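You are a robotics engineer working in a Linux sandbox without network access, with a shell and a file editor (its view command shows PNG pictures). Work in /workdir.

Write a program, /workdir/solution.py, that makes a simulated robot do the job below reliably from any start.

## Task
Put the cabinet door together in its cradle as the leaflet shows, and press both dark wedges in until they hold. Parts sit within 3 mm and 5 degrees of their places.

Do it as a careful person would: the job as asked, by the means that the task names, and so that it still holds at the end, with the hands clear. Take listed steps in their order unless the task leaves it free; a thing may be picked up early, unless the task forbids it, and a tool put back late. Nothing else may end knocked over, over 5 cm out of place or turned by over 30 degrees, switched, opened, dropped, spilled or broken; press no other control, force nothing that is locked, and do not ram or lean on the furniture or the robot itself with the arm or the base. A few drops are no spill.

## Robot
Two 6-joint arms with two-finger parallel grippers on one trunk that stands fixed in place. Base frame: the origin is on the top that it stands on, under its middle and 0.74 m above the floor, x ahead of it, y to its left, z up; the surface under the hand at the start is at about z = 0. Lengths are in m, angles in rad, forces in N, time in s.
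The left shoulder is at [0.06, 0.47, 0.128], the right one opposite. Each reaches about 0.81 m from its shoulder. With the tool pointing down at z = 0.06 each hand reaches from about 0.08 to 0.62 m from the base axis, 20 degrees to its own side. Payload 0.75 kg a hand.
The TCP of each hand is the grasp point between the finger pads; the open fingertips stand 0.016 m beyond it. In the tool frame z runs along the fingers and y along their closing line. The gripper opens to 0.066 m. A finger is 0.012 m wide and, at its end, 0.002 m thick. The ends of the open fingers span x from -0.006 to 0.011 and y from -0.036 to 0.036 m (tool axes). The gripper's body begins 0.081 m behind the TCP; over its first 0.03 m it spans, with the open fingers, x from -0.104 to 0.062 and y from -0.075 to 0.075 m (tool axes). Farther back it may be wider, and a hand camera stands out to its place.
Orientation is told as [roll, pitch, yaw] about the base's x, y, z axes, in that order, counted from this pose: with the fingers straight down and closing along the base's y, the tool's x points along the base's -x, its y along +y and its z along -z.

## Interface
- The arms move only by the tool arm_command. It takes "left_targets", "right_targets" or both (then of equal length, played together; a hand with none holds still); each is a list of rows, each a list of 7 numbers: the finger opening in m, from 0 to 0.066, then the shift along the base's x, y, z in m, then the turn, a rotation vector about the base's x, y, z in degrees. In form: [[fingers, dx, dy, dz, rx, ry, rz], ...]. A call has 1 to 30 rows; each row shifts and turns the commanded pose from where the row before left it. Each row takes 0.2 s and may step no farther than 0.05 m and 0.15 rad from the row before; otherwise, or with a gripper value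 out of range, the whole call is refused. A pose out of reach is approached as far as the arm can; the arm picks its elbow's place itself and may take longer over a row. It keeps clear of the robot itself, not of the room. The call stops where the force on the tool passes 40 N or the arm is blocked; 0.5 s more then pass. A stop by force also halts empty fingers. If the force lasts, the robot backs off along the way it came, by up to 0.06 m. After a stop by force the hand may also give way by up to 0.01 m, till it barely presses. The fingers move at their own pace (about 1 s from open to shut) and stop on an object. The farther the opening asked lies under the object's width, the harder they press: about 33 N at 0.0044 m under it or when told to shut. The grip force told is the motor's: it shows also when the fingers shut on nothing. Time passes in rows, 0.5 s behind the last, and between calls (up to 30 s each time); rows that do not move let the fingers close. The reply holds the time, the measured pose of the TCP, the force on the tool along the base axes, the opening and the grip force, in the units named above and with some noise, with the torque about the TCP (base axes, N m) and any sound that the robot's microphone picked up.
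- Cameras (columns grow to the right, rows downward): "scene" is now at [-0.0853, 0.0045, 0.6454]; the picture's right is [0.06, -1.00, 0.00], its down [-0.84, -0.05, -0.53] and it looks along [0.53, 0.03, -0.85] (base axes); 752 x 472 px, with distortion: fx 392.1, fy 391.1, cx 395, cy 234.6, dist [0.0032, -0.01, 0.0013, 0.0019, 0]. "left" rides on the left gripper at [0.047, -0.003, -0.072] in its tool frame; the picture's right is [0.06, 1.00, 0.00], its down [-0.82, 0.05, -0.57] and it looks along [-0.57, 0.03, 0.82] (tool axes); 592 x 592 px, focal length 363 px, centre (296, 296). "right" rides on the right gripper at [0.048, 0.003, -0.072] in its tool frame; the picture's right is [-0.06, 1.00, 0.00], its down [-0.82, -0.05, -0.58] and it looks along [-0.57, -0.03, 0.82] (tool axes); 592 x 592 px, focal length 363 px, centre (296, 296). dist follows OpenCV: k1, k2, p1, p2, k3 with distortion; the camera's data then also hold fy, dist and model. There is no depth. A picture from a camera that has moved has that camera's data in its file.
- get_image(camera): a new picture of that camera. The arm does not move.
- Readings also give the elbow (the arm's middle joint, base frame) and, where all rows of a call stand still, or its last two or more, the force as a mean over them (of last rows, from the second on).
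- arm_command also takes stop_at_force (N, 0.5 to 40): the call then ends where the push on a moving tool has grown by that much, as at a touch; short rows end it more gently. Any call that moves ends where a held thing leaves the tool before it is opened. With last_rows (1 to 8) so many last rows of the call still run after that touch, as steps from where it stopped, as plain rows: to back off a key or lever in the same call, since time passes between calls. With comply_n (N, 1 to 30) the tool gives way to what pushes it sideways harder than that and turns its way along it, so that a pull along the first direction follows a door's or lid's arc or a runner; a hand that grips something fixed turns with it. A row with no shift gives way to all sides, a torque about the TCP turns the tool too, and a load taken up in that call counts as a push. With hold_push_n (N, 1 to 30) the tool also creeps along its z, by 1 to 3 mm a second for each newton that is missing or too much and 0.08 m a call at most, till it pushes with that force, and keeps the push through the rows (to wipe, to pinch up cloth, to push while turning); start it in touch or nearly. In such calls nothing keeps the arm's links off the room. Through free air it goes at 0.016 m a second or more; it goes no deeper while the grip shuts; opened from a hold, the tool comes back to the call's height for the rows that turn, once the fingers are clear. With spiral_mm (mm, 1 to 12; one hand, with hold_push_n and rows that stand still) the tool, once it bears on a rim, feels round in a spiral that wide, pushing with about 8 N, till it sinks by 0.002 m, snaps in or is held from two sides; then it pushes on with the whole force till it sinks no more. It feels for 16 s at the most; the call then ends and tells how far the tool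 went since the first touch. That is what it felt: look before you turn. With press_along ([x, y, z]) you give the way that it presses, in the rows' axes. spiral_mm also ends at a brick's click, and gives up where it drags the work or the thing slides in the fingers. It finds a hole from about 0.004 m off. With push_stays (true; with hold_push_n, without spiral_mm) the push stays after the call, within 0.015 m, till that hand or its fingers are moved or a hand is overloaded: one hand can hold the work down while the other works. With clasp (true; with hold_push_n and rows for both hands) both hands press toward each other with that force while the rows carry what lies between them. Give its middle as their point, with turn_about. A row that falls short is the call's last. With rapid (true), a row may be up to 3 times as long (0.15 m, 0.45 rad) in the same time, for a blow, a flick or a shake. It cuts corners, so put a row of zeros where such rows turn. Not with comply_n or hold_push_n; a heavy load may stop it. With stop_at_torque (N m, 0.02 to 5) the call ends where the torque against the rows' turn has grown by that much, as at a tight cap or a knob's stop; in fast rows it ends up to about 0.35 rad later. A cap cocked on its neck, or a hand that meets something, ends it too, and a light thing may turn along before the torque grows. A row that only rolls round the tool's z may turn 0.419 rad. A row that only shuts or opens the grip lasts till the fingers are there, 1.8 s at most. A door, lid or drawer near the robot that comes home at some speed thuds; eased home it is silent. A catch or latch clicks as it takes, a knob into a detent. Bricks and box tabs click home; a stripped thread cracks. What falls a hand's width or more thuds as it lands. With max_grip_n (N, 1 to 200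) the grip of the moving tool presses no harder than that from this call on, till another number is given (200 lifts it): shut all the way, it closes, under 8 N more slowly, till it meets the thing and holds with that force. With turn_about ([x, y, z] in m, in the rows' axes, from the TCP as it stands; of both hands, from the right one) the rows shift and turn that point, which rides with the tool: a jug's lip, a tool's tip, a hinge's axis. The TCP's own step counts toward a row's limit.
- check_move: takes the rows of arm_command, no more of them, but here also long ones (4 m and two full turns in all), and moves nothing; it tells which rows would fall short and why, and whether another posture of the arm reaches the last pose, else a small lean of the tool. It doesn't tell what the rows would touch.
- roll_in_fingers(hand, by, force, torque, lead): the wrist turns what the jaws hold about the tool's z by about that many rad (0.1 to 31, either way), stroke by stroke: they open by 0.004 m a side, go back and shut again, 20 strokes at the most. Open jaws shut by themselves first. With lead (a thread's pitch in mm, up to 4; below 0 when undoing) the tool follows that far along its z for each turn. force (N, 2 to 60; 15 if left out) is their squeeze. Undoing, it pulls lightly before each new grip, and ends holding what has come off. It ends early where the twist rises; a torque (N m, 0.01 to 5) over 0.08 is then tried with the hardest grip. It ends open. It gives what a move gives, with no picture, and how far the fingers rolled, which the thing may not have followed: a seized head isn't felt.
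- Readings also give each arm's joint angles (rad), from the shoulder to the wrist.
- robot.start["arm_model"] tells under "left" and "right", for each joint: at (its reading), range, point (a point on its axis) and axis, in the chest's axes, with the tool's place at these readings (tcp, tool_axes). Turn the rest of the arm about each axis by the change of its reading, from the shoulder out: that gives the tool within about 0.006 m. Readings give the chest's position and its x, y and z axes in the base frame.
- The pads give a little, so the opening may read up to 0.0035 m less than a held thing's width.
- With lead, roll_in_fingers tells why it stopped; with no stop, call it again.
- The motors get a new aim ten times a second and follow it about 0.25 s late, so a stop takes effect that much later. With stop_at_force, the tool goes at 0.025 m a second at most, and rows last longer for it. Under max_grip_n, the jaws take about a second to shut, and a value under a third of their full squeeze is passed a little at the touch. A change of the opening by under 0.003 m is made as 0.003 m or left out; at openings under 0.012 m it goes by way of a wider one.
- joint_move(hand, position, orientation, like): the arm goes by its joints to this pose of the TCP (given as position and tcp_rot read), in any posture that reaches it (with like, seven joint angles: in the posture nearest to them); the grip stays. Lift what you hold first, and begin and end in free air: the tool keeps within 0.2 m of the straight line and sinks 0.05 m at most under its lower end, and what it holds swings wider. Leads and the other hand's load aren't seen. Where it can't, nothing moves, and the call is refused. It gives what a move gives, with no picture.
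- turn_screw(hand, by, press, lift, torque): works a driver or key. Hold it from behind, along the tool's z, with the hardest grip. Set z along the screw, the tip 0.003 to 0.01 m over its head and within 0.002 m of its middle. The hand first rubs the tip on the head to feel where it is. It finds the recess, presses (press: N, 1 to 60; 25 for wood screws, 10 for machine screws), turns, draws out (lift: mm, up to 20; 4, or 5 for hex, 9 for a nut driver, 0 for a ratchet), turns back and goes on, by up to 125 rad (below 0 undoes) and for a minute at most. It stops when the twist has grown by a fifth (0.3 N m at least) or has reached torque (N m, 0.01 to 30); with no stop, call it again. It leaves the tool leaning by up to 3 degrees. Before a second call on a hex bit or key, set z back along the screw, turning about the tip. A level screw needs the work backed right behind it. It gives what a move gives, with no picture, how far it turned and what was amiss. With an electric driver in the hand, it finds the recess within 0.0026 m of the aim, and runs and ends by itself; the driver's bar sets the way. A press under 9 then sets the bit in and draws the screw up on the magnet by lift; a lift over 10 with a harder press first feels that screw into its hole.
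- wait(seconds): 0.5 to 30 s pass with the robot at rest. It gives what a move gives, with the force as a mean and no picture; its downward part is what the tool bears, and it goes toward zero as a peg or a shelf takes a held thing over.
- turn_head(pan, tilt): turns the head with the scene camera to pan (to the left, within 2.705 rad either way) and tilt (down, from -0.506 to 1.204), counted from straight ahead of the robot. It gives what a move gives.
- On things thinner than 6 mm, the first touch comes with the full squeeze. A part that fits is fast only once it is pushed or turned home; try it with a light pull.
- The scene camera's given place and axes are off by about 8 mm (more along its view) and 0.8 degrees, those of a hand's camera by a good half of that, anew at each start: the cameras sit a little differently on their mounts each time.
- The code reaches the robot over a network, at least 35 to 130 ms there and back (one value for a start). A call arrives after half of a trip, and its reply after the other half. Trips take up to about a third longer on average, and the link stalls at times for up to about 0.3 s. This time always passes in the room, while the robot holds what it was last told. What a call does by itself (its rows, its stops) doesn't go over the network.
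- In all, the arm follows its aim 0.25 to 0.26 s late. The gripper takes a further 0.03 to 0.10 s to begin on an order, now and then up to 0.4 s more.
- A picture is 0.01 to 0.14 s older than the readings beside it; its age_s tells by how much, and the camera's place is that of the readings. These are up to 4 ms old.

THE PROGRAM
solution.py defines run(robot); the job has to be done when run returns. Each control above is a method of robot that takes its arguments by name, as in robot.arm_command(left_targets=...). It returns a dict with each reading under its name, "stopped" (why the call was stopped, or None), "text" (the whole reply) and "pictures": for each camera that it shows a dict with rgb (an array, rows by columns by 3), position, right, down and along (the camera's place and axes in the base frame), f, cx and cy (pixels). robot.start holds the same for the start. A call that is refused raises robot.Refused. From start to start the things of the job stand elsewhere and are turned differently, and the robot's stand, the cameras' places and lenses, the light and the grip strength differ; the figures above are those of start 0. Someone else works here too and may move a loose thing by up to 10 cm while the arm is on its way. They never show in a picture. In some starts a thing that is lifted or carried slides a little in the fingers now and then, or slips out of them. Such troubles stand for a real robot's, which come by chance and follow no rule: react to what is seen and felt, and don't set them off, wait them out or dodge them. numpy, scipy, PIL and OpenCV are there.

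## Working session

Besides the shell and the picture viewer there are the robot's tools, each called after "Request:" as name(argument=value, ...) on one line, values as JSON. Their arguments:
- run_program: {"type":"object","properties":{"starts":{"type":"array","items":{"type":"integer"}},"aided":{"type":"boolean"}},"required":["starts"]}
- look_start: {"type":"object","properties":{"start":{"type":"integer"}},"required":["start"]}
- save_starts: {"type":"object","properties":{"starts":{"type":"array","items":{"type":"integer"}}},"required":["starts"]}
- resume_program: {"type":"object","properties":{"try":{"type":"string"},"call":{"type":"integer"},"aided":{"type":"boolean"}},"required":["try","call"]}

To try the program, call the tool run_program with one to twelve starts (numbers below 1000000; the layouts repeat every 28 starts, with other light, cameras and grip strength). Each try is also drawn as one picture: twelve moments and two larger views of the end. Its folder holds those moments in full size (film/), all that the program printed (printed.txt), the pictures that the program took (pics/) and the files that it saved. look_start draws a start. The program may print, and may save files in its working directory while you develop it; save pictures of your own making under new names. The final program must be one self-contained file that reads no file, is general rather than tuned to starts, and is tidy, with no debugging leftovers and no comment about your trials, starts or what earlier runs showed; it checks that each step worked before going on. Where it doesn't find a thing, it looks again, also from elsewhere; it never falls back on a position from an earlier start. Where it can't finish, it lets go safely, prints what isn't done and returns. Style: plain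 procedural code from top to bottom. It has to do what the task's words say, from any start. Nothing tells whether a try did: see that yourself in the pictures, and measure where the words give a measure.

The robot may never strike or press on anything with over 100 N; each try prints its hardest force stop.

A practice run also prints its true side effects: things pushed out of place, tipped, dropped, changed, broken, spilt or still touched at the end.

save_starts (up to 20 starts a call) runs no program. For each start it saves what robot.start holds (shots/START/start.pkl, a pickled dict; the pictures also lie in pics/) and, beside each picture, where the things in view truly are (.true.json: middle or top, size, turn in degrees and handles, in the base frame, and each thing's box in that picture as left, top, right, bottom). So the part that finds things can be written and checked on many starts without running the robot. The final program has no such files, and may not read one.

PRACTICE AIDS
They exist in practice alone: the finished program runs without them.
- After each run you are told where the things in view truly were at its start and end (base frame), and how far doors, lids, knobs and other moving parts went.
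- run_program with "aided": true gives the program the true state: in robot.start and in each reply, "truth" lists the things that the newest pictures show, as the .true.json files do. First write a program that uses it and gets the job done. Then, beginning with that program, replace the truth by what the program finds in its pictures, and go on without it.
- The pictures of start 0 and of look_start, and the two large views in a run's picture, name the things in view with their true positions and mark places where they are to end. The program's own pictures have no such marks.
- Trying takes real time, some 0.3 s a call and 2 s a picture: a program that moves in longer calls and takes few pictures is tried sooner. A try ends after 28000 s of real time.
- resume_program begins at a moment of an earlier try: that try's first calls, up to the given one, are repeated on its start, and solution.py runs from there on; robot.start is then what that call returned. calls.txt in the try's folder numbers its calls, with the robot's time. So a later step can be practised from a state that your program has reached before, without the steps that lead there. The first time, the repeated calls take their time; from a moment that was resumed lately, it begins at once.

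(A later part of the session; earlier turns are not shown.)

```bash
cd /workdir; cat src/d_see.py
```

```text
# ---------------------------------------------------------------- pictures

def cast(bodies, eye, rays):
    """Depth, material, surface normal and body number of what each ray meets first."""
    depth = np.where(rays[:, 2] < -1e-6, -eye[2] / np.minimum(rays[:, 2], -1e-6), 9.0)
    ground = (eye + rays * depth[:, None])[:, :2]
    on_table = (depth < 5) & ((ground > TABLE_AREA[0]) & (ground < TABLE_AREA[1])).all(1)
    material = np.where(on_table, TABLE, UNKNOWN)
    normal = np.tile([0.0, 0.0, 1.0], (len(rays), 1))
    owner = np.full(len(rays), -1)
    for number, (shape, frame) in enumerate(bodies):
        start, ways = (eye - frame[:3, 3]) @ frame[:3, :3], rays @ frame[:3, :3] + 1e-12
        one, two = (shape["low"] - start) / ways, (shape["high"] - start) / ways
        near, far = np.minimum(one, two).max(1), np.maximum(one, two).min(1)
        met = np.nonzero((near <= far) & (far > 0) & (near < depth))[0]
        if not len(met):
            continue
        planes = shape["planes"]
        slope = (ways[met] @ planes[..., :3].reshape(-1, 3).T).reshape(len(met), *planes.shape[:2])
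        slope[np.abs(slope) < 1e-12] = 1e-12
        cuts = -(planes[..., :3] @ start + planes[..., 3]) / slope
        entries = np.where(slope < 0, cuts, -9)
        face, entry = entries.argmax(2), entries.max(2)
        entry[(entry > np.where(slope > 0, cuts, 9).min(2)) | (entry <= 0)] = 99
        solid = entry.argmin(1)
        rows = np.nonzero(entry.min(1) < depth[met])[0]
        met, solid = met[rows], solid[rows]
        depth[met], material[met], owner[met] = entry[rows, solid], shape["material"], number
        normal[met] = planes[solid, face[rows, solid], :3] @ frame[:3, :3].T
        for dot in shape["dots"]:
            material[met[np.linalg.norm(start + ways[met] * depth[met, None] - dot, axis=1) < 0.0038]] = WHITE
    return depth, material, normal, owner


def view_of(picture):
    """A picture without lens distortion, with its camera's told pose."""
    rgb, focus = picture["rgb"], picture["f"]
    centre = np.array([picture["cx"], picture["cy"]]) - 0.5
    if picture.get("dist") is not None:
        lens = np.array([[focus, 0, centre[0]], [0, picture.get("fy", focus), centre[1]], [0, 0, 1]])
        ideal = np.array([[focus, 0, centre[0]], [0, focus, centre[1]], [0, 0, 1]])
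        maps = cv2.initUndistortRectifyMap(lens, np.array(picture["dist"], float), None, ideal,
                                           rgb.shape[1::-1], cv2.CV_32FC1)
        rgb = cv2.remap(rgb, *maps, cv2.INTER_CUBIC, borderMode=cv2.BORDER_REPLICATE)
    u, _, v = np.linalg.svd(np.array([picture["right"], picture["down"], picture["along"]]).T)
    return {"image": cv2.GaussianBlur(rgb.astype(np.float32), (0, 0), 0.6), "focus": focus, "centre": centre,
            "size": np.array(rgb.shape[1::-1]), "pose": pose(u @ v, picture["position"]), "robot": []}


def project(view, points):
    seen = (points - view["pose"][:3, 3]) @ view["pose"][:3, :3]
    return seen[..., :2] / np.maximum(seen[..., 2:], 1e-4) * view["focus"] + view["centre"], seen[..., 2]


def rays_of(view, pixels):
    return np.c_[(pixels - view["centre"]) / view["focus"], np.ones(len(pixels))] @ view["pose"][:3, :3].T


def look_through(view, bodies, pixels):
    return cast(bodies + view["robot"], view["pose"][:3, 3], rays_of(view, pixels))


def in_frame(view, pixels, depth):
    return (depth > 0.02) & ((pixels > 3) & (pixels < view["size"] - 4)).all(-1)


def colours_at(view, pixels):
    column, row = np.clip(np.round(pixels).astype(int), 0, view["size"] - 1).T
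    return view["image"][row, column]


def table_colour(view, bodies):
    """Logarithm of the bare table's colour in this view, or None if too little of it shows."""
    pixels = np.mgrid[8:view["size"][0]:16, 8:view["size"][1]:16].reshape(2, -1).T.astype(float)
    colours = np.log(colours_at(view, pixels[look_through(view, bodies, pixels)[1] == TABLE]) + 4)
    if len(colours) < 80:
        return None
    warmth, light = colours[:, 0] - colours[:, 2], colours.mean(1)
    alike = (np.abs(warmth - warmth[:, None]) < 0.07) & (np.abs(light - light[:, None]) < 0.15)
    return np.median(colours[alike[alike.sum(1).argmax()]], 0)


# Per material: least and most warmth and redness against the table's colour, and its brightness.
LOOKS = np.array([[-9, 9, -9, 9, 0.5], [-0.3, 0.11, -9, 9, 0.62], [0.06, 0.36, -9, 9, 0.42],
                  [0.37, 9, -9, 0.145, 0.85], [0.6, 9, 0.17, 9, 0.55], [0.45, 9, 0.125, 0.23, 0.3],
                  [0.05, 0.45, -9, 9, 1.1], [0.07, 0.36, -9, 9, 1.1], [-9, 9, -9, 9, 0.15]])


def off_colour(view, colours, material):
    """How far these colours lie outside the material's range; not above zero if within it."""
    tint = np.log(colours + 4) - view["table"]
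    warmth = tint[..., 0] - tint[..., 2]
    redness = tint[..., 0] - tint[..., 1] - 0.33 * warmth
    looks = np.moveaxis(LOOKS[material], -1, 0)
    glare = np.where(colours[..., 0] > 247, 0.3, 0.0)
    return np.maximum(np.maximum(looks[0] - warmth - glare, warmth - looks[1]),
                      np.maximum(looks[2] - redness - glare, redness - looks[3]))


# ---------------------------------------------------------------- fitting edges

def edge_samples(view, bodies, numbers, gap):
    """Points about gap pixels apart on those edges of the numbered bodies that should show."""
    points = np.vstack([apply(bodies[n][1], bodies[n][0]["points"]) for n in numbers])
    ways = np.vstack([bodies[n][0]["ways"] @ bodies[n][1][:3, :3].T for n in numbers])
    pixels, depth = project(view, points)
    along = (project(view, points + 1e-4 * ways)[0] - pixels) / 1e-4
    scale = np.linalg.norm(along, axis=1)
    kept = np.nonzero(in_frame(view, pixels, depth) & (scale * depth > 0.15 * view["focus"])
                      & (np.arange(len(points)) * 0.618034 % 1 < scale * 0.002 / gap))[0]
    kept = kept[look_through(view, bodies, pixels[kept])[0] > depth[kept] - 4e-4]
    across = along[kept, ::-1] * [1, -1] / scale[kept, None]
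    far, sides, normal, _ = look_through(view, bodies, np.vstack([pixels[kept] - 1.3 * across,
                                                                  pixels[kept] + 1.3 * across]))
    far, sides, normal = far.reshape(2, -1), sides.reshape(2, -1), normal.reshape(2, -1, 3)
    light = np.log(LOOKS[sides, 4] * (0.62 + 0.38 * np.maximum(normal[..., 2], -0.5)))
    flat = ((sides[0] == sides[1]) & ((normal[0] * normal[1]).sum(1) > 0.98)
            & (np.abs(far[0] - far[1]) < 0.003 + 0.01 * depth[kept]))
    shows = ~flat & ~((sides == ROBOT) & (far < depth[kept] + 0.003)).any(0)
    step = np.where((sides != UNKNOWN).all(0), light[1] - light[0], 0)
    return {"points": points[kept][shows], "pixels": pixels[kept][shows], "depth": depth[kept][shows],
            "across": across[shows], "sides": sides[:, shows], "step": step[shows]}


def edge_slopes(view, samples, centre):
    """Pixels that each sample moves across its edge as the body is nudged about centre."""
    ray = (samples["pixels"] - view["centre"]) / view["focus"]
    pull = np.c_[samples["across"], -(samples["across"] * ray).sum(1)] * view["focus"] / samples["depth"][:, None]
    pull = pull @ view["pose"][:3, :3].T
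    return np.c_[pull, np.cross(samples["points"] - centre, pull)]


def edges_near(view, samples, reach):
    """Offsets and worths of the likeliest picture edges within reach pixels of each sample."""
    steps = np.arange(-2 * reach - 5, 2 * reach + 6) * 0.5
    line = samples["pixels"][:, None] + steps[:, None] * samples["across"][:, None]
    colours = 0
    for aside in (-1.5, 0, 1.5):
        spots = (line + aside * (samples["across"][:, ::-1] * [-1, 1])[:, None]).astype(np.float32)
        colours = colours + cv2.remap(view["image"], spots[..., 0], spots[..., 1], cv2.INTER_LINEAR,
                                      borderMode=cv2.BORDER_REPLICATE) / 3
    light = colours.mean(2)
    change = colours[:, 6:-2] - colours[:, 2:-6]
    contrast = np.sqrt((change ** 2).mean(2))
    strength = contrast / (np.maximum(light[:, :-8], light[:, 8:]) * 0.7 + 45)
    worth = strength / (strength + 0.08) * np.clip(strength / 0.04 - 0.5, 0, 1)
    for side, part in zip(samples["sides"], (np.s_[:, :-8], np.s_[:, 8:])):
        wrong = off_colour(view, colours[part], side[:, None]) - 2 / (light[part] + 3)
        worth *= np.clip(1 - wrong / 0.15, 0.05, 1)
    shaded = (samples["sides"][0] == samples["sides"][1]) | (samples["sides"] == WHITE).any(0)
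    reverse = (np.abs(samples["step"]) > 0.25)[:, None] & (change.mean(2) * samples["step"][:, None] < 0)
    worth *= np.where(reverse, np.where(shaded, 0.3, 0.7)[:, None], 1)
    before, here, after = contrast[:, :-2], contrast[:, 1:-1], contrast[:, 2:]
    worth = worth[:, 1:-1] * ((here >= before) & (here > after))
    offsets = steps[5:-5] + 0.25 * np.clip((before - after) / np.minimum(before - 2 * here + after, -1e-6), -1, 1)
    best = np.argsort(-worth, axis=1)[:, :3 + reach // 10]
    return np.take_along_axis(offsets, best, 1), np.take_along_axis(worth, best, 1)


def best_change(slopes, offsets, worth, root, reach, rng):
    """Anneals toward the change, among those that root allows, that puts most samples on edges."""
    moves = (slopes @ root).astype(np.float32)
    steps = np.arange(-2 * reach, 2 * reach + 1, dtype=np.float32) * 0.5
    gaps = (steps[None, None] - offsets.T[..., None].astype(np.float32)) ** 2
    rows = np.arange(len(moves)) * len(steps)
    tries = np.vstack([np.zeros(6), rng.normal(size=(1500, 6)) * rng.uniform(0.5, 1.3, (1500, 1))])
    stiffness = moves.T @ moves / len(moves)
    width = max(np.sqrt(np.trace(stiffness)) / 3, 1.0)
    while True:
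        table = (np.exp(gaps * np.float32(-0.5 / width ** 2)) * worth.T[..., None]).max(0).ravel()
        scatter = np.linalg.cholesky(np.linalg.inv(stiffness / (0.6 * width) ** 2 + 4 * np.eye(6)))
        for _ in range(2):
            cells = np.clip((tries.astype(np.float32) @ moves.T * 2 + 2 * reach + 0.5).astype(int), 0, 4 * reach)
            best = tries[np.argsort(0.002 * (tries ** 2).sum(1) - table[cells + rows].mean(1))[:40]]
            tries = np.vstack([best, np.repeat(best, 12, 0)
                               + rng.normal(size=(480, 6)) @ scatter.T * rng.uniform(0.2, 1, (480, 1))])
        if width <= 1:
            return root @ best[0]
        width = max(width * 0.65, 1.0)


def align(gather, start, doubt, rng):
    """Fits a pose to picture edges. gather(pose, gap) lists (view, samples, slopes) for that pose.

    Gives the pose, the weight of what was seen, and the share of the outline that was found.
    """
    frame, root, prior = start, np.linalg.cholesky(doubt), np.linalg.inv(doubt)
    unseen = {"pose": start, "weight": np.zeros((6, 6)), "support": 0.0, "worth": 0.0, "count": 0}
    for share, width in ((1, 0), (0.35, 0), (0, 2.5), (0, 1.4), (0, 1)):
        seen = [item for item in gather(frame, 8 if share else 3) if len(item[2])]
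        if sum(len(item[2]) for item in seen) < 8:
            return unseen
        slopes = np.vstack([item[2] for item in seen])
        blur = np.sqrt(((slopes @ root * share) ** 2).sum(1).mean())
        if share and blur < 1.2:
            continue
        reach = int(min(90, 3 * blur + 5))
        offsets, worth = map(np.vstack, zip(*(edges_near(view, samples, reach) for view, samples, _ in seen)))
        if share:
            frame = nudged(frame, best_change(slopes, offsets, worth, root * share, reach, rng))
            continue
        nearest = (worth * np.exp(-0.5 * (offsets / width) ** 2)).argmax(1)[:, None]
        offsets, worth = np.take_along_axis(offsets, nearest, 1)[:, 0], np.take_along_axis(worth, nearest, 1)[:, 0]
        change = np.zeros(6)
        for _ in range(4):
            trust = worth / (1 + ((offsets - slopes @ change) / (0.5 * width)) ** 2) ** 2
            weight = slopes.T @ (slopes * trust[:, None])
            change = np.linalg.solve(weight + prior, slopes.T @ (trust * offsets) - prior @ difference(frame, start))
        frame = nudged(frame, change)
    worth = worth * (np.abs(offsets - slopes @ change) < 1.2)
    sides = np.hstack([item[1]["sides"] for item in seen])
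    outline = (sides[0] != sides[1]) & (sides != UNKNOWN).all(0)
    return {"pose": frame, "weight": weight, "worth": float(worth.mean()), "count": int(outline.sum()),
            "support": float((worth[outline] > 0.2).sum() / (outline.sum() + 3))}


def fit_camera(view, fixed, others, start, doubt, rng):
    """Fits the view's pose to the fixed bodies."""
    def gather(frame, gap):
        moved = {**view, "pose": frame}
        samples = edge_samples(moved, fixed + others, range(len(fixed)), gap)
        return [(moved, samples, -edge_slopes(moved, samples, frame[:3, 3]))]
    return align(gather, start, doubt, rng)


def fit_body(views, shape, others, start, doubt, rng):
    """Fits one body's pose to several views."""
    def gather(frame, gap):
        each = [edge_samples(view, [(shape, frame)] + others, [0], gap) for view in views]
        return [(view, samples, edge_slopes(view, samples, frame[:3, 3])) for view, samples in zip(views, each)]
    return align(gather, start, doubt, rng)


def sharpness(view, body, others):
    """The weight with which this view would fix the body's pose, going by the edges that should show."""
    samples = edge_samples(view, [body] + others, [0], 3)
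    slopes, sides = edge_slopes(view, samples, body[1][:3, 3]), samples["sides"]
    worth = np.where(sides[0] == sides[1], np.clip(np.abs(samples["step"]), 0.03, 0.4), 0.7)
    return slopes.T @ (slopes * np.where((sides == UNKNOWN).any(0), 0.15, worth)[:, None])


def showing(view, points, others):
    """Which of the points lie in the picture and are not hidden."""
    pixels, depth = project(view, points)
    shown = in_frame(view, pixels, depth)
    shown[shown] = look_through(view, others, pixels[shown])[0] > depth[shown] - 0.002
    return shown


def clearest(views, body, others, count):
    """The views that show the body best, from directions that differ."""
    ways = np.array([view["pose"][:3, 3] - body[1][:3, 3] for view in views])
    far = np.linalg.norm(ways, axis=1)
    points = apply(body[1], body[0]["skin"][:40])
    worth = np.array([showing(view, points, others).mean() for view in views]) ** 2 / far ** 0.5
    ways = ways / far[:, None]
    chosen = []
    while len(chosen) < count and worth.max() > 0:
        chosen.append(views[worth.argmax()])
        worth = worth * np.minimum(np.linalg.norm(ways - ways[worth.argmax()], axis=1) / 0.6, 1)
    return chosen


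# ---------------------------------------------------------------- finding loose things

def silhouette(view, bodies):
    mask = np.zeros(view["size"][::-1], np.uint8)
    for shape, frame in bodies:
        for solid in shape["solids"]:
            pixels, depth = project(view, apply(frame, solid))
            if depth.max() > 0.01 and depth.min() > -0.01:
                corners = cv2.convexHull(np.clip(pixels, -20000, 20000).round().astype(np.int32))
                cv2.fillConvexPoly(mask, corners, 1)
    return cv2.dilate(mask, np.ones((3, 3), np.uint8)) > 0


def evidence(view, material, known):
    """Per pixel: 1 for the material where nothing known explains it, -2 where it can't be, else about 0."""
    image = view["image"]
    bare = off_colour(view, image, TABLE) <= 0
    match = off_colour(view, image, material) <= 0
    if material in (GREY, PAPER):
        match &= (np.log(image + 4).mean(2) > view["table"].mean() + 0.1) == (material == PAPER)
    coarse = np.mgrid[2:view["size"][0]:4, 2:view["size"][1]:4].T
    ground = cast([], view["pose"][:3, 3], rays_of(view, coarse.reshape(-1, 2)))[1].reshape(coarse.shape[:2])
    ground = cv2.resize(ground, tuple(view["size"].tolist()), interpolation=cv2.INTER_NEAREST) == TABLE
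    alike = (RED, BROWN, PAPER) if material in (RED, BROWN) else (material, PAPER)
    same = [body for body in known if body[0]["material"] in alike]
    result = np.where(bare, -2.0, 0.3 if material in (GREY, PAPER) else -0.5).astype(np.float32)
    result[silhouette(view, known)] = 0
    result[match] = ((ground | (material == PAPER)) & ~silhouette(view, same))[match]
    result[silhouette(view, view["robot"])] = 0
    result[[0, -1]] = result[:, [0, -1]] = 0
    return result


def votes(views, maps, points):
    """Each view's evidence for these points."""
    result = []
    for view, found in zip(views, maps):
        seen = (points - view["pose"][:3, 3].astype(np.float32)) @ view["pose"][:3, :3].astype(np.float32)
        pixels = seen[..., :2] * (view["focus"] / np.maximum(seen[..., 2:], 1e-3)) + (view["centre"] + 0.5)
        pixels = np.clip(pixels, 0, view["size"] - 1).astype(np.int32)
        result.append(found[pixels[..., 1], pixels[..., 0]])
    return np.array(result)


def agreement(ballots):
    return ballots.sum(0) / ((ballots != 0).sum(0) + 0.15 * len(ballots))


def likely_poses(views, shape, known, upright, count, rng):
    """Different poses in which the shape fills the unexplained patches of its colour."""
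    maps = [evidence(view, shape["material"], known) for view in views]
    seeds = []
    for view, found in zip(views, maps):
        pixels = np.argwhere(found == 1)[:, ::-1]
        rays = rays_of(view, pixels[rng.permutation(len(pixels))[:2000]])
        rays = rays[rays[:, 2] < -0.1]
        heights = rng.uniform(0.003, 0.03, len(rays)) * rng.choice([1, 1, 1, 3, 8], len(rays))
        seeds.append(view["pose"][:3, 3] + rays * ((heights - view["pose"][2, 3]) / rays[:, 2])[:, None])
    seeds = np.vstack(seeds).astype(np.float32)
    seeds = seeds[((seeds[:, :2] > TABLE_AREA[0]) & (seeds[:, :2] < TABLE_AREA[1])).all(1)]
    seeds = seeds[agreement(votes(views, maps, seeds)) > 0.5]
    if not len(seeds):
        return []
    size = shape["high"] - shape["low"]
    corners = np.vstack(shape["solids"])
    rests = [np.eye(3)] if upright else [rotation((0, np.pi / 2, 0)), rotation((np.pi / 2, 0, 0)), np.eye(3)]
    rests = np.array([rest for rest in rests if upright or np.abs(rest[2] @ size) < 0.15])
    total = 4000
    leans = (rng.random((total, 1)) < 0.4) & (not upright)
    axes = (Rotation.from_rotvec(rng.normal(size=(total, 3)) * [0.2, 0.2, 0] * leans).as_matrix()
            @ about(2, rng.uniform(-1, 1, total) * (1.2 if upright else np.pi)) @ rests[rng.integers(len(rests), size=total)])
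    places = seeds[rng.integers(len(seeds), size=total)] - np.einsum(
        "nij,nj->ni", axes, shape["skin"][rng.integers(len(shape["skin"]), size=total)] * 0.6)
    places[:, 2] *= (rng.random(total) < 0.4) & (not upright)
    family = np.arange(total)
    rounds = 16
    for step, keep, samples in zip(np.geomspace(1, 0.08, rounds), np.geomspace(100, 16, rounds).astype(int),
                                   np.geomspace(30, 120, rounds).astype(int)):
        places[:, 2] = np.maximum(places[:, 2], -(axes[:, 2] @ corners.T).min(1))
        points = np.vstack([shape["skin"][:samples], shape["halo"][:samples]])
        ballots = votes(views, maps, (points @ np.swapaxes(axes, 1, 2) + places[:, None]).astype(np.float32))
        score = agreement(ballots[..., :samples]).mean(1) + 0.4 * (ballots[..., samples:].min(0) < 0).mean(1)
        score -= ((places[:, :2] < TABLE_AREA[0]) | (places[:, :2] > TABLE_AREA[1])).any(1)
        order = np.argsort(-score)
        chosen = []
        for index in order[np.sort(np.unique(family[order], return_index=True)[1])]:
            alike = np.abs(np.einsum("nij,ij->nj", axes[chosen], axes[index])).min(1, initial=1) > 0.96
            if not (alike & (np.linalg.norm(places[chosen] - places[index], axis=1) < 0.1 * size.max())).any():
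                chosen.append(index)
            if len(chosen) == keep:
                break
        best = [(pose(axes[index], places[index]), score[index]) for index in chosen[:count]]
        family = np.repeat(np.arange(len(chosen)), 20)
        axes, places = axes[chosen][family], places[chosen][family]
        change = rng.normal(size=(len(family), 6)) * step * (rng.random((len(family), 6)) < 0.45)
        change[::20] = 0
        slide = np.einsum("nij,nj->ni", axes, change[:, :3] * (0.15 * size + 0.008))
        spin = np.einsum("nij,nj->ni", axes, change[:, 3:] * 0.03 / (np.sqrt(size @ size - size ** 2) + 0.04))
        level = (rng.random(len(family)) < 0.4) | upright
        slide[level, 2] = spin[level, :2] = 0
        axes, places = Rotation.from_rotvec(spin).as_matrix() @ axes, places + slide
    return best


def own_spread(frame, place, angle):
    """Like spread_of, with the doubts given along the frame's own axes."""
    axes = np.kron(np.eye(2), frame[:3, :3])
    return axes @ spread_of(place, angle) @ axes.T


def find(views, shape, known, rng, upright=False):
    """The best fit of the shape to the things in these views that are not yet known, or None."""
    size = shape["high"] - shape["low"]
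    lever = np.sqrt(size @ size - size ** 2)
    best = None
    for frame, score in likely_poses(views, shape, known, upright, 6, rng):
        chosen = clearest(views, (shape, frame), known, 4)
        if score < 0.2 or (best and score < best["score"] - 0.15) or not chosen:
            break
        for share in (1, 0.5):
            doubt = own_spread(frame, share * (0.004 + 0.03 * size), share * 0.012 / (lever + 0.02))
            found = fit_body(chosen, shape, known, frame, doubt, rng)
            frame = found["pose"]
        found.update(score=score, merit=found["support"] + found["worth"] + score)
        if not best or found["merit"] > best["merit"]:
            best = found
    return best
```

```bash
cd /workdir; cat src/c_shapes.py src/e_plan.py
```

```text
# ---------------------------------------------------------------- shapes

UNKNOWN, TABLE, GREY, WOOD, RED, BROWN, WHITE, PAPER, ROBOT = range(9)
TABLE_AREA = np.array([[-0.12, -0.57], [0.74, 0.59]])

PITCH = 0.15            # from one mortise to the next
STILE_TOP = 0.057       # of the lower stile
RAIL_BODY, RAIL_END = 0.06, 0.104
RAIL_HEIGHT = STILE_TOP + RAIL_BODY
PANEL_HEIGHT = 0.116
UPPER_HEIGHT = RAIL_HEIGHT + RAIL_BODY + 0.0225
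DOOR_TOP = UPPER_HEIGHT + 0.0225
WEDGE_END = 0.024
RAILS = ("rail", "end rail", "middle rail")


def box(x0, x1, y0, y1, z0, z1):
    """Corners of a box given in millimetres."""
    return np.unique([[x, y, z] for x in (x0, x1) for y in (y0, y1) for z in (z0, z1)], axis=0) / 1000


def block(x, y, z0, z1):
    return box(-x, x, -y, y, z0, z1)


def slotted(x, y, z0, z1, slot, ends, floor=None):
    """A bar along y with slots through it, between pairs of ends, and perhaps a groove."""
    ends = [-y, *ends, y]
    return ([box(-x, -slot, -y, y, z0, z1), box(slot, x, -y, y, z0, z1)]
            + [box(-slot, slot, a, b, *(floor or (z0, z1))) for a, b in zip(ends[::2], ends[1::2])])


def drum(radius, z0, z1, x=0.0):
    angles = (np.arange(8) + 0.5) * np.pi / 4
    return np.array([[x + radius * np.cos(a), radius * np.sin(a), z]
                     for a in angles for z in (z0, z1)]) / 1000


def solid_of(solids, material, dots=()):
    """What the ray caster needs of a union of convex solids."""
    planes = [np.unique(np.round(ConvexHull(solid).equations, 6) + 0.0, axis=0) for solid in solids]
    most = max(map(len, planes))
    corners = np.vstack(solids)
    return {"solids": solids, "material": material, "dots": np.reshape(dots, (-1, 3)) / 1000,
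            "planes": np.array([np.vstack([p] + [p[:1]] * (most - len(p))) for p in planes]),
            "low": corners.min(0), "high": corners.max(0),
            "boxes": np.array([[solid.min(0), solid.max(0)] for solid in solids])}


def within(shape, points, margin=0.0):
    planes = shape["planes"]
    return ((np.einsum("sfk,pk->psf", planes[..., :3], points) + planes[..., 3]).max(2) < margin).any(1)


def shape_of(solids, material, dots=()):
    """A solid with points along its edges, for fitting, and over its skin, for finding."""
    shape = solid_of(solids, material, dots)
    points, ways = [], []
    for solid, planes in zip(solids, shape["planes"]):
        planes = np.unique(planes, axis=0)
        on = np.abs(solid @ planes[:, :3].T + planes[:, 3]) < 3e-6
        for i, j in zip(*np.triu_indices(len(solid), 1)):
            span = length(solid[i] - solid[j])
            if (on[i] & on[j]).sum() >= 2 and span > 0.003:
                count = max(2, round(min(span, np.sqrt(span * 0.03)) / 0.002))
                steps = 0.0008 + (span - 0.0016) * (np.arange(count) + 0.5) / count
                way = (solid[i] - solid[j]) / span
                points.append(solid[j] + steps[:, None] * way)
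                ways.append(np.tile(way, (count, 1)))
    points, ways = np.vstack(points), np.vstack(ways)
    across = np.cross(ways, [0.53, 0.31, 0.79])
    across /= np.linalg.norm(across, axis=1)[:, None]
    buried = sum(within(shape, points + 1e-4 * (np.cos(a) * across + np.sin(a) * np.cross(ways, across)))
                 for a in (np.arange(48) + 0.37) * np.pi / 24)
    true_edge = (np.abs(buried - 24) > 1.5) & (buried < 47)
    ring = np.array([[np.cos(a), np.sin(a), 0] for a in np.arange(10) * np.pi / 5])
    shape["points"] = np.vstack([points[true_edge]] + [dot + 0.0038 * ring for dot in shape["dots"]])
    shape["ways"] = np.vstack([ways[true_edge]] + [np.cross([0, 0, 1], ring)] * len(shape["dots"]))
    rim = 0.004 + 0.1 * np.median(shape["high"] - shape["low"])
    cloud = np.random.default_rng(0).uniform(shape["low"] - rim, shape["high"] + rim, (12000, 3))
    shape["skin"] = cloud[within(shape, cloud) & ~within(shape, cloud, -0.004)][:120]
    shape["halo"] = cloud[within(shape, cloud, rim) & ~within(shape, cloud, 0.003)][:120]
    return shape


def rail_solids(core):
    """A rail whose wood between the two lips spans core; the rest is groove."""
    tenons = [np.vstack([block(3.75, 13.5, 60 * end, 101.2 * end), block(1.85, 11.6, 104 * end, 104 * end)])
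              for end in (-1, 1)]
    lips = [box(4 * face, 10 * face, -22.5, 22.5, -60, 60) for face in (-1, 1)]
    return lips + [box(-4, 4, *core, -60, 60)] + tenons


def make_shapes():
    mortises = [middle + side for middle in (-150, 0, 150) for side in (-13.75, 13.75)]
    cradle = [box(-36, -10, -220, 220, 0, 36), box(10, 36, -220, 220, 0, 36), block(10, 200, 0, 12),
              box(-10, 10, 200, 220, 0, 36), box(-10, 10, -220, -200, 0, 36)]
    rail_rack = slotted(25, 105, 0, 46.4, 4.1, [m + s for m in (-75, 0, 75) for s in (-14, 14)])
    panel_rack = slotted(75, 55, 0, 49, 61, [-40.3, -23.7, 23.7, 40.3])
    panel = [np.vstack([block(3.4, 56.5, -64, 64), block(0.6, 60.5, -68, 68)]),
             np.vstack([block(3.4, 49.2, -56.7, 56.7), block(8, 32.5, -40, 40)])]
    leaflet = np.vstack([block(96, 210, 0, 0), box(60, 66, -210, 210, 265, 265)])
    return {
        "cradle": shape_of(cradle, GREY, [(x, y, 36) for x in (-24, 24) for y in (-190, 0, 190)]),
        "lower stile": shape_of(slotted(10, 200, 12, 57, 4, mortises, (12, 48)), WOOD),
        "rail rack": shape_of([solid[:, [1, 0, 2]] for solid in rail_rack], WOOD),
        "panel rack": shape_of([solid[:, [1, 0, 2]] for solid in panel_rack], WOOD),
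        "wedge block": shape_of([block(17, 45, 0, 21)], WOOD),
        "leaflet": shape_of([leaflet], PAPER),
        "racks": shape_of([block(10, 200, 36, 57), box(-85, 125, 275, 325, 0, 46),
                           box(-5, 105, -405, -255, 0, 49), box(-82, -48, -355, -265, 0, 21)], WOOD),
        "rail": shape_of(rail_solids((-22.5, 22.5)), WOOD),
        "end rail": shape_of(rail_solids((-22.5, 13.5)), WOOD),
        "middle rail": shape_of(rail_solids((-13.5, 13.5)), WOOD),
        "panel": shape_of(panel, RED),
        "upper stile": shape_of(slotted(10, 200, -22.5, 22.5, 4, [-174.3, *mortises[1:5], 174.3],
                                        (-13.5, 22.5)), WOOD),
        "wedge": shape_of([np.vstack([block(3.7, 6, 24, 24), block(3.7, 3, -24, -24)])], BROWN),
        "finger": solid_of([np.vstack([box(2, 8, -0.5, 3, 17, 17), box(-26, 28, 4, 25, -46, -53),
                                       box(-21, 22, 4, 26, -76, -76)])], ROBOT),
        "gripper": solid_of([box(-22, 23, -76, 76, -101, -74), box(-39, 23, -20, 20, -136, -74),
                             box(39, 63, -11, 11, -93, -72), box(-130, -39, -24, 28, -140, -92)], ROBOT),
        "wrist": solid_of([block(26, 28, -25, 66)], ROBOT),
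        "forearm": solid_of([block(30, 45, -35, 90), block(20, 22, 90, 190), block(27, 35, 190, 320)], ROBOT),
        "upper arm": solid_of([block(32, 55, -35, 70), block(20, 22, 70, 310),
                               box(-20, 90, -45, 45, 268, 332)], ROBOT),
        "arm base": solid_of([drum(112, 0, 12), drum(62, 0, 150), box(-230, 0, -60, 60, 0, 70)], ROBOT),
        "pole": solid_of([drum(50, 0, 45), block(35, 30, 45, 130),
                          np.vstack([block(22, 20, 130, 130), box(-170, -120, -20, 20, 420, 420)])], ROBOT),
        "head": solid_of([box(-200, -40, -80, 80, 440, 720)], ROBOT),
    }


SHAPES = make_shapes()

# Where the racks stand beside the cradle, and where they hold the panels and wedges.
JIG = {"cradle": (0, 0), "lower stile": (0, 0), "rail rack": (0.02, 0.30),
       "panel rack": (0.05, -0.33), "wedge block": (-0.065, -0.31)}
STOCK = {"panel 1": ("panel rack", (-0.031, 0, 0.074)), "panel 2": ("panel rack", (0.033, 0, 0.074)),
         "wedge 1": ("wedge block", (0, 0.022, 0.028)), "wedge 2": ("wedge block", (0, -0.022, 0.028))}
POLE = [(SHAPES["pole"], pose())]


def base_of(arm):
    return SHAPES["arm base"], shift(*SHOULDER[arm["hand"]][:2] + arm["errors"][:2])


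def hand_bodies(tool, opening):
    finger = shift(y=opening / 2)
    return [(SHAPES["finger"], tool @ finger), (SHAPES["finger"], tool @ np.diag([1, -1, 1, 1]) @ finger),
            (SHAPES["gripper"], tool)]


def arm_bodies(arm, joints=None):
    """The arm, as it stands now or in the given posture, as shapes with their poses."""
    axes, origins = links(arm["hand"], arm["joints"] if joints is None else joints, arm["errors"])
    limbs = [(SHAPES[name], pose(axes[k], origins[k])) for name, k in (("wrist", 4), ("forearm", 2), ("upper arm", 1))]
    return hand_bodies(pose(axes[5], origins[5]), arm["width"]) + limbs + [base_of(arm)]


# ---------------------------------------------------------------- room to move

# Balls that cover the arm, as x, y, z and radius in millimetres in each link's frame.
FINGER_BALLS = np.array([
    (3, 1, 15, 1.5), (7, 1, 15, 1.5), (0, 2.5, 8, 2.5), (9, 2.5, 8, 2.5), (-2, 4, 0, 3.7), (10, 4, 0, 3.7),
    (-5, 6, -10, 5.5), (12, 6, -10, 5.5), (-9, 8.5, -22, 7.5), (14, 8.5, -22, 7.5), (-13, 11, -35, 10),
    (16, 11, -35, 10), (-14, 14, -50, 13), (15, 14, -50, 13), (-10, 15, -66, 13), (10, 15, -66, 13)]) / 1000
PALM_BALLS = np.array(
    [(x, y, -88, 16) for x in (-10, 10) for y in (-64, -42, -20, 0, 20, 42, 64)]
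    + [(51, 0, -82, 15), (32, 0, -85, 9), (-8, 0, -118, 32), (-60, 0, -125, 24), (-85, 2, -120, 30),
       (-108, 2, -112, 28)]) / 1000
LINK_BALLS = {1: np.array([(0, 0, z, 28) for z in (120, 165, 210, 255)] + [(20, 0, 300, 45)]) / 1000,
              2: np.array([(0, 0, z, r) for z, r in ((0, 52), (50, 50), (95, 40), (135, 28), (170, 28),
                                                     (205, 38), (245, 38))]) / 1000,
              4: np.array([(0, 0, 0, 42), (0, 0, 40, 32)]) / 1000}
LEVERS = np.array([0.6, 0.6, 0.5, 0.25, 0.3, 0.15])
PARKED = np.array([0.0, -0.6, 1.6, 0.0, 1.9, 0.0])
ROOM = 0.022


def hand_balls(opening):
    finger = FINGER_BALLS + [0, opening / 2, 0, 0]
    return np.vstack([finger, finger * [1, -1, 1, 1], PALM_BALLS])


def gaps_to(bodies, centres, radii):
    """For each row of balls, their least distance from the bodies; at most about ROOM."""
    points, sizes = centres.reshape(-1, 3), np.broadcast_to(radii, centres.shape[:-1]).ravel()
    gaps = np.full(len(points), ROOM + 0.01)
    for shape, frame in bodies:
        local = (points - frame[:3, 3]) @ frame[:3, :3]
        near = np.nonzero(np.maximum(shape["low"] - local, local - shape["high"]).max(1) - sizes < gaps)[0]
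        if len(near):
            local = local[near]
            outside = np.maximum(shape["boxes"][:, 0] - local[:, None], local[:, None] - shape["boxes"][:, 1])
            to_box = np.linalg.norm(np.maximum(outside, 0), axis=2) + np.minimum(outside.max(2), 0)
            planes = shape["planes"]
            to_planes = (np.tensordot(local, planes[..., :3], (1, 2)) + planes[..., 3]).max(2)
            gaps[near] = np.minimum(gaps[near], np.maximum(to_box, to_planes).min(1) - sizes[near])
    return gaps.reshape(centres.shape[:-1]).min(-1)


def placed_balls(axes, origin, balls):
    return balls[:, :3] @ np.swapaxes(axes, -1, -2) + origin[..., None, :]


def room_for(arm, joints, bodies, opening, load=None, floor=0.0):
    """The least clearance of the arm and its load, from the bodies and from itself, in each posture."""
    axes, origins = links(arm["hand"], np.reshape(joints, (-1, 6)), arm["errors"])
    own = hand_balls(opening) if load is None else np.vstack([hand_balls(opening), load])
    hand = placed_balls(axes[5], origins[5], own)
    limbs = np.concatenate([placed_balls(axes[k], origins[k], balls) for k, balls in LINK_BALLS.items()], 1)
    sizes = np.vstack(list(LINK_BALLS.values()))[:, 3]
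    outer, outer_sizes = np.concatenate([hand, limbs[:, 5:]], 1), np.r_[own[:, 3], sizes[5:]]
    trunk = POLE + [(SHAPES["head"], pose())]
    inner = np.linalg.norm(hand[:, :, None] - limbs[:, None, :-2], axis=3) - own[:, 3, None] - sizes[:-2]
    return np.min([gaps_to(bodies + trunk, outer, outer_sizes), gaps_to(bodies, limbs[:, :5], sizes[:5]),
                   gaps_to([base_of(arm)], outer, outer_sizes + 0.012),
                   (outer[..., 2] - outer_sizes).min(1) - floor, inner.min((1, 2)) + 0.015], 0)


def load_balls(shape, grip):
    points = apply(grip, np.vstack([shape["skin"][:70], shape["points"][::len(shape["points"]) // 40 + 1]]))
    return np.c_[points, np.full(len(points), 0.002)]


def route(start, goal, room, rng):
    """Postures that lead from start to goal with room to spare, or None. room(postures) tells the clearance."""
    ends = np.array([start, goal])
    at_ends = np.minimum(room(ends), ROOM) - 0.002

    def passable(one, two):
        path = np.linspace(one, two, 2 + int(np.abs(two - one) @ LEVERS / 0.025))
        need = np.minimum((at_ends + 0.08 * np.abs(path[:, None] - ends) @ LEVERS).min(1), ROOM)
        return all((room(path[part]) >= need[part]).all() for part in (np.s_[2::5], np.s_[:]) if len(path[part]))

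    trees, path = [[(start, None)], [(goal, None)]], [start, goal] if passable(start, goal) else None
    for attempt in range(900):
        if path:
            break
        grown, other = trees[attempt % 2], trees[1 - attempt % 2]
        aim = rng.uniform(np.maximum(ends.min(0) - 0.9, LOWEST), np.minimum(ends.max(0) + 0.9, HIGHEST))
        if attempt % 6 < 2:
            aim = grown[rng.integers(len(grown))][0] - rng.uniform(0, 0.4, 6) * [0, 1, 1, 0, 0, 0]
        parent = min(grown, key=lambda node: length((node[0] - aim) * LEVERS))
        stride = min(1.0, rng.uniform(0.04, 0.3) / (length((aim - parent[0]) * LEVERS) + 1e-9))
        node = (np.clip(parent[0] + stride * (aim - parent[0]), LOWEST, HIGHEST), parent)
        if not passable(parent[0], node[0]):
            continue
        grown.append(node)
        twin = min(other, key=lambda near: length((near[0] - node[0]) * LEVERS))
        if passable(node[0], twin[0]):
            path = []
            for branch in (twin, node) if attempt % 2 else (node, twin):
                path.reverse()
                while branch:
                    path.append(branch[0])
                    branch = branch[1]
    if not path:
        return None
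    short, at = [], 0
    while at < len(path) - 1:
        at = next(k for k in range(len(path) - 1, at, -1) if k == at + 1 or passable(path[at], path[k]))
        short.append(path[at])
    return short


def strain(joints):
    """A cost for postures near a stretched or folded elbow, a straight wrist or a joint's end."""
    return (4 * np.maximum(np.abs(joints[..., 2] - 1.6) - 0.85, 0) + 4 * np.maximum(0.45 - np.abs(joints[..., 4]), 0)
            + 2 * np.maximum(0.25 - np.minimum(joints - LOWEST, HIGHEST - joints), 0).sum(-1)
            + 0.05 * np.abs(joints[..., 3]))


def reachable(arm, tools):
    """For chains of tool poses (chains, poses, 4, 4): which of them the arm can follow, its joints, their strain."""
    joints = postures(arm["hand"], tools, arm["errors"])
    smooth = (np.abs(np.diff(joints, axis=2)) < 0.9).all((2, 3)) & np.isfinite(joints).all((2, 3))
    smooth &= ((np.abs(joints[..., 4]) > 0.15) & (joints[..., 2] > 0.5)).all(2)
    way, chain = np.nonzero(smooth)
    return chain, joints[way, chain], strain(joints[way, chain]).max(1, initial=0)


# ---------------------------------------------------------------- grasps

PINCH = np.array([0.003, 0.0, 0.008])       # the middle of the pads, in the tool's frame
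BACK_OFF = 0.045

# Per kind: the axis that the fingers close along, the width there, and the places to pinch, in millimetres.
PINCHES = {
    "rail": [(0, 20, [(0, y, z) for y in (-12, 0, 12) for z in range(-48, 49, 16)]),
             (1, 45, [(x, 0, z) for x in (-4, 0, 4) for z in range(-48, 49, 16)]),
             (1, 27, [(x, 0, z) for x in (-1.5, 1.5) for z in (-76, 76)])],
    "panel": [(0, 16, [(0, y, z) for y in (-20, -10, 0, 10, 20) for z in range(-28, 29, 14)])],
    "upper stile": [(0, 20, [(0, y, z) for y in (-24, -12, 0, 12, 24) for z in (-12, 0, 8, 14, 18)]),
                    (2, 45, [(x, y, 0) for x in (-3, 0, 3) for y in (-24, 0, 24)])],
    "wedge": [(0, 7.4, [(0, y, z) for y in (-6, -3, 0, 3, 6) for z in (-14, 0, 8, 14, 17, 19)]),
              (1, 9.5, [(x, 0, z) for x in (-6.5, 0, 6.5) for z in (-12, 2, 14)])],
}
OFF_CENTRE = {"rail": 6, "panel": 15, "upper stile": 30, "wedge": 6}        # cost for each metre
HALF_TURNS = [pose(), turn(z=np.pi), turn(y=np.pi), turn(x=np.pi)]
SYMMETRIES = {"rail": HALF_TURNS, "middle rail": HALF_TURNS, "end rail": HALF_TURNS[::2], "panel": HALF_TURNS,
              "upper stile": HALF_TURNS[:2], "wedge": HALF_TURNS[:2]}


def make_grasps(kind):
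    """Tool poses in the part's frame that hold it, with their widths and a cost for an unsure hold."""
    tools, widths, costs = [], [], []
    shape = SHAPES[kind]
    for axis, width, pinches in PINCHES[kind]:
        closing, first = np.eye(3)[axis], np.eye(3)[(axis + 1) % 3]
        for pinch in np.array(pinches) / 1000:
            for angle in np.radians(np.arange(0, 360, 7.5 if kind == "wedge" else 15)):
                along = rotation(closing * angle) @ first
                shallow = max(0.0, 0.008 - np.delete(shape["high"] - np.abs(pinch), axis).min())
                for line in (closing, -closing):
                    axes = np.array([np.cross(line, along), line, along]).T
                    tools.append(pose(axes, pinch - axes @ PINCH))
                    widths.append(width / 1000)
                    costs.append(length(pinch[:2] if kind == "upper stile" else pinch)
                                 * OFF_CENTRE[kind] + 100 * shallow + (width == 27))
    tools, widths, costs = np.array(tools), np.array(widths), np.array(costs)
    clear = np.zeros(len(tools), bool)
    for width in np.unique(widths):
        balls, these = hand_balls(width + 0.01), tools[widths == width]
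        clear[widths == width] = gaps_to([(shape, pose())], placed_balls(these[:, :3, :3], these[:, :3, 3], balls),
                                         balls[:, 3]) > 0.0032
    return tools[clear], widths[clear], costs[clear]


GRASPS = {kind: make_grasps(kind) for kind in PINCHES}
GRASPS["end rail"] = GRASPS["middle rail"] = GRASPS["rail"]


def hands_apart(tools, width, tool, other_width):
    """Clearance between hands at these poses and one more hand, as each comes in or backs off."""
    balls = hand_balls(min(OPEN, width + 0.016))
    gaps = []
    for back, other_back, opening in ((0, 0, other_width), (0.02, 0, other_width), (BACK_OFF, 0, other_width),
                                      (0, 0, other_width + 0.012), (0, 0.02, other_width + 0.012)):
        moved = tools @ shift(z=-back)
        gaps.append(gaps_to(hand_bodies(tool @ shift(z=-other_back), opening),
                            placed_balls(moved[:, :3, :3], moved[:, :3, 3], balls), balls[:, 3]))
    return np.min(gaps, 0)
```

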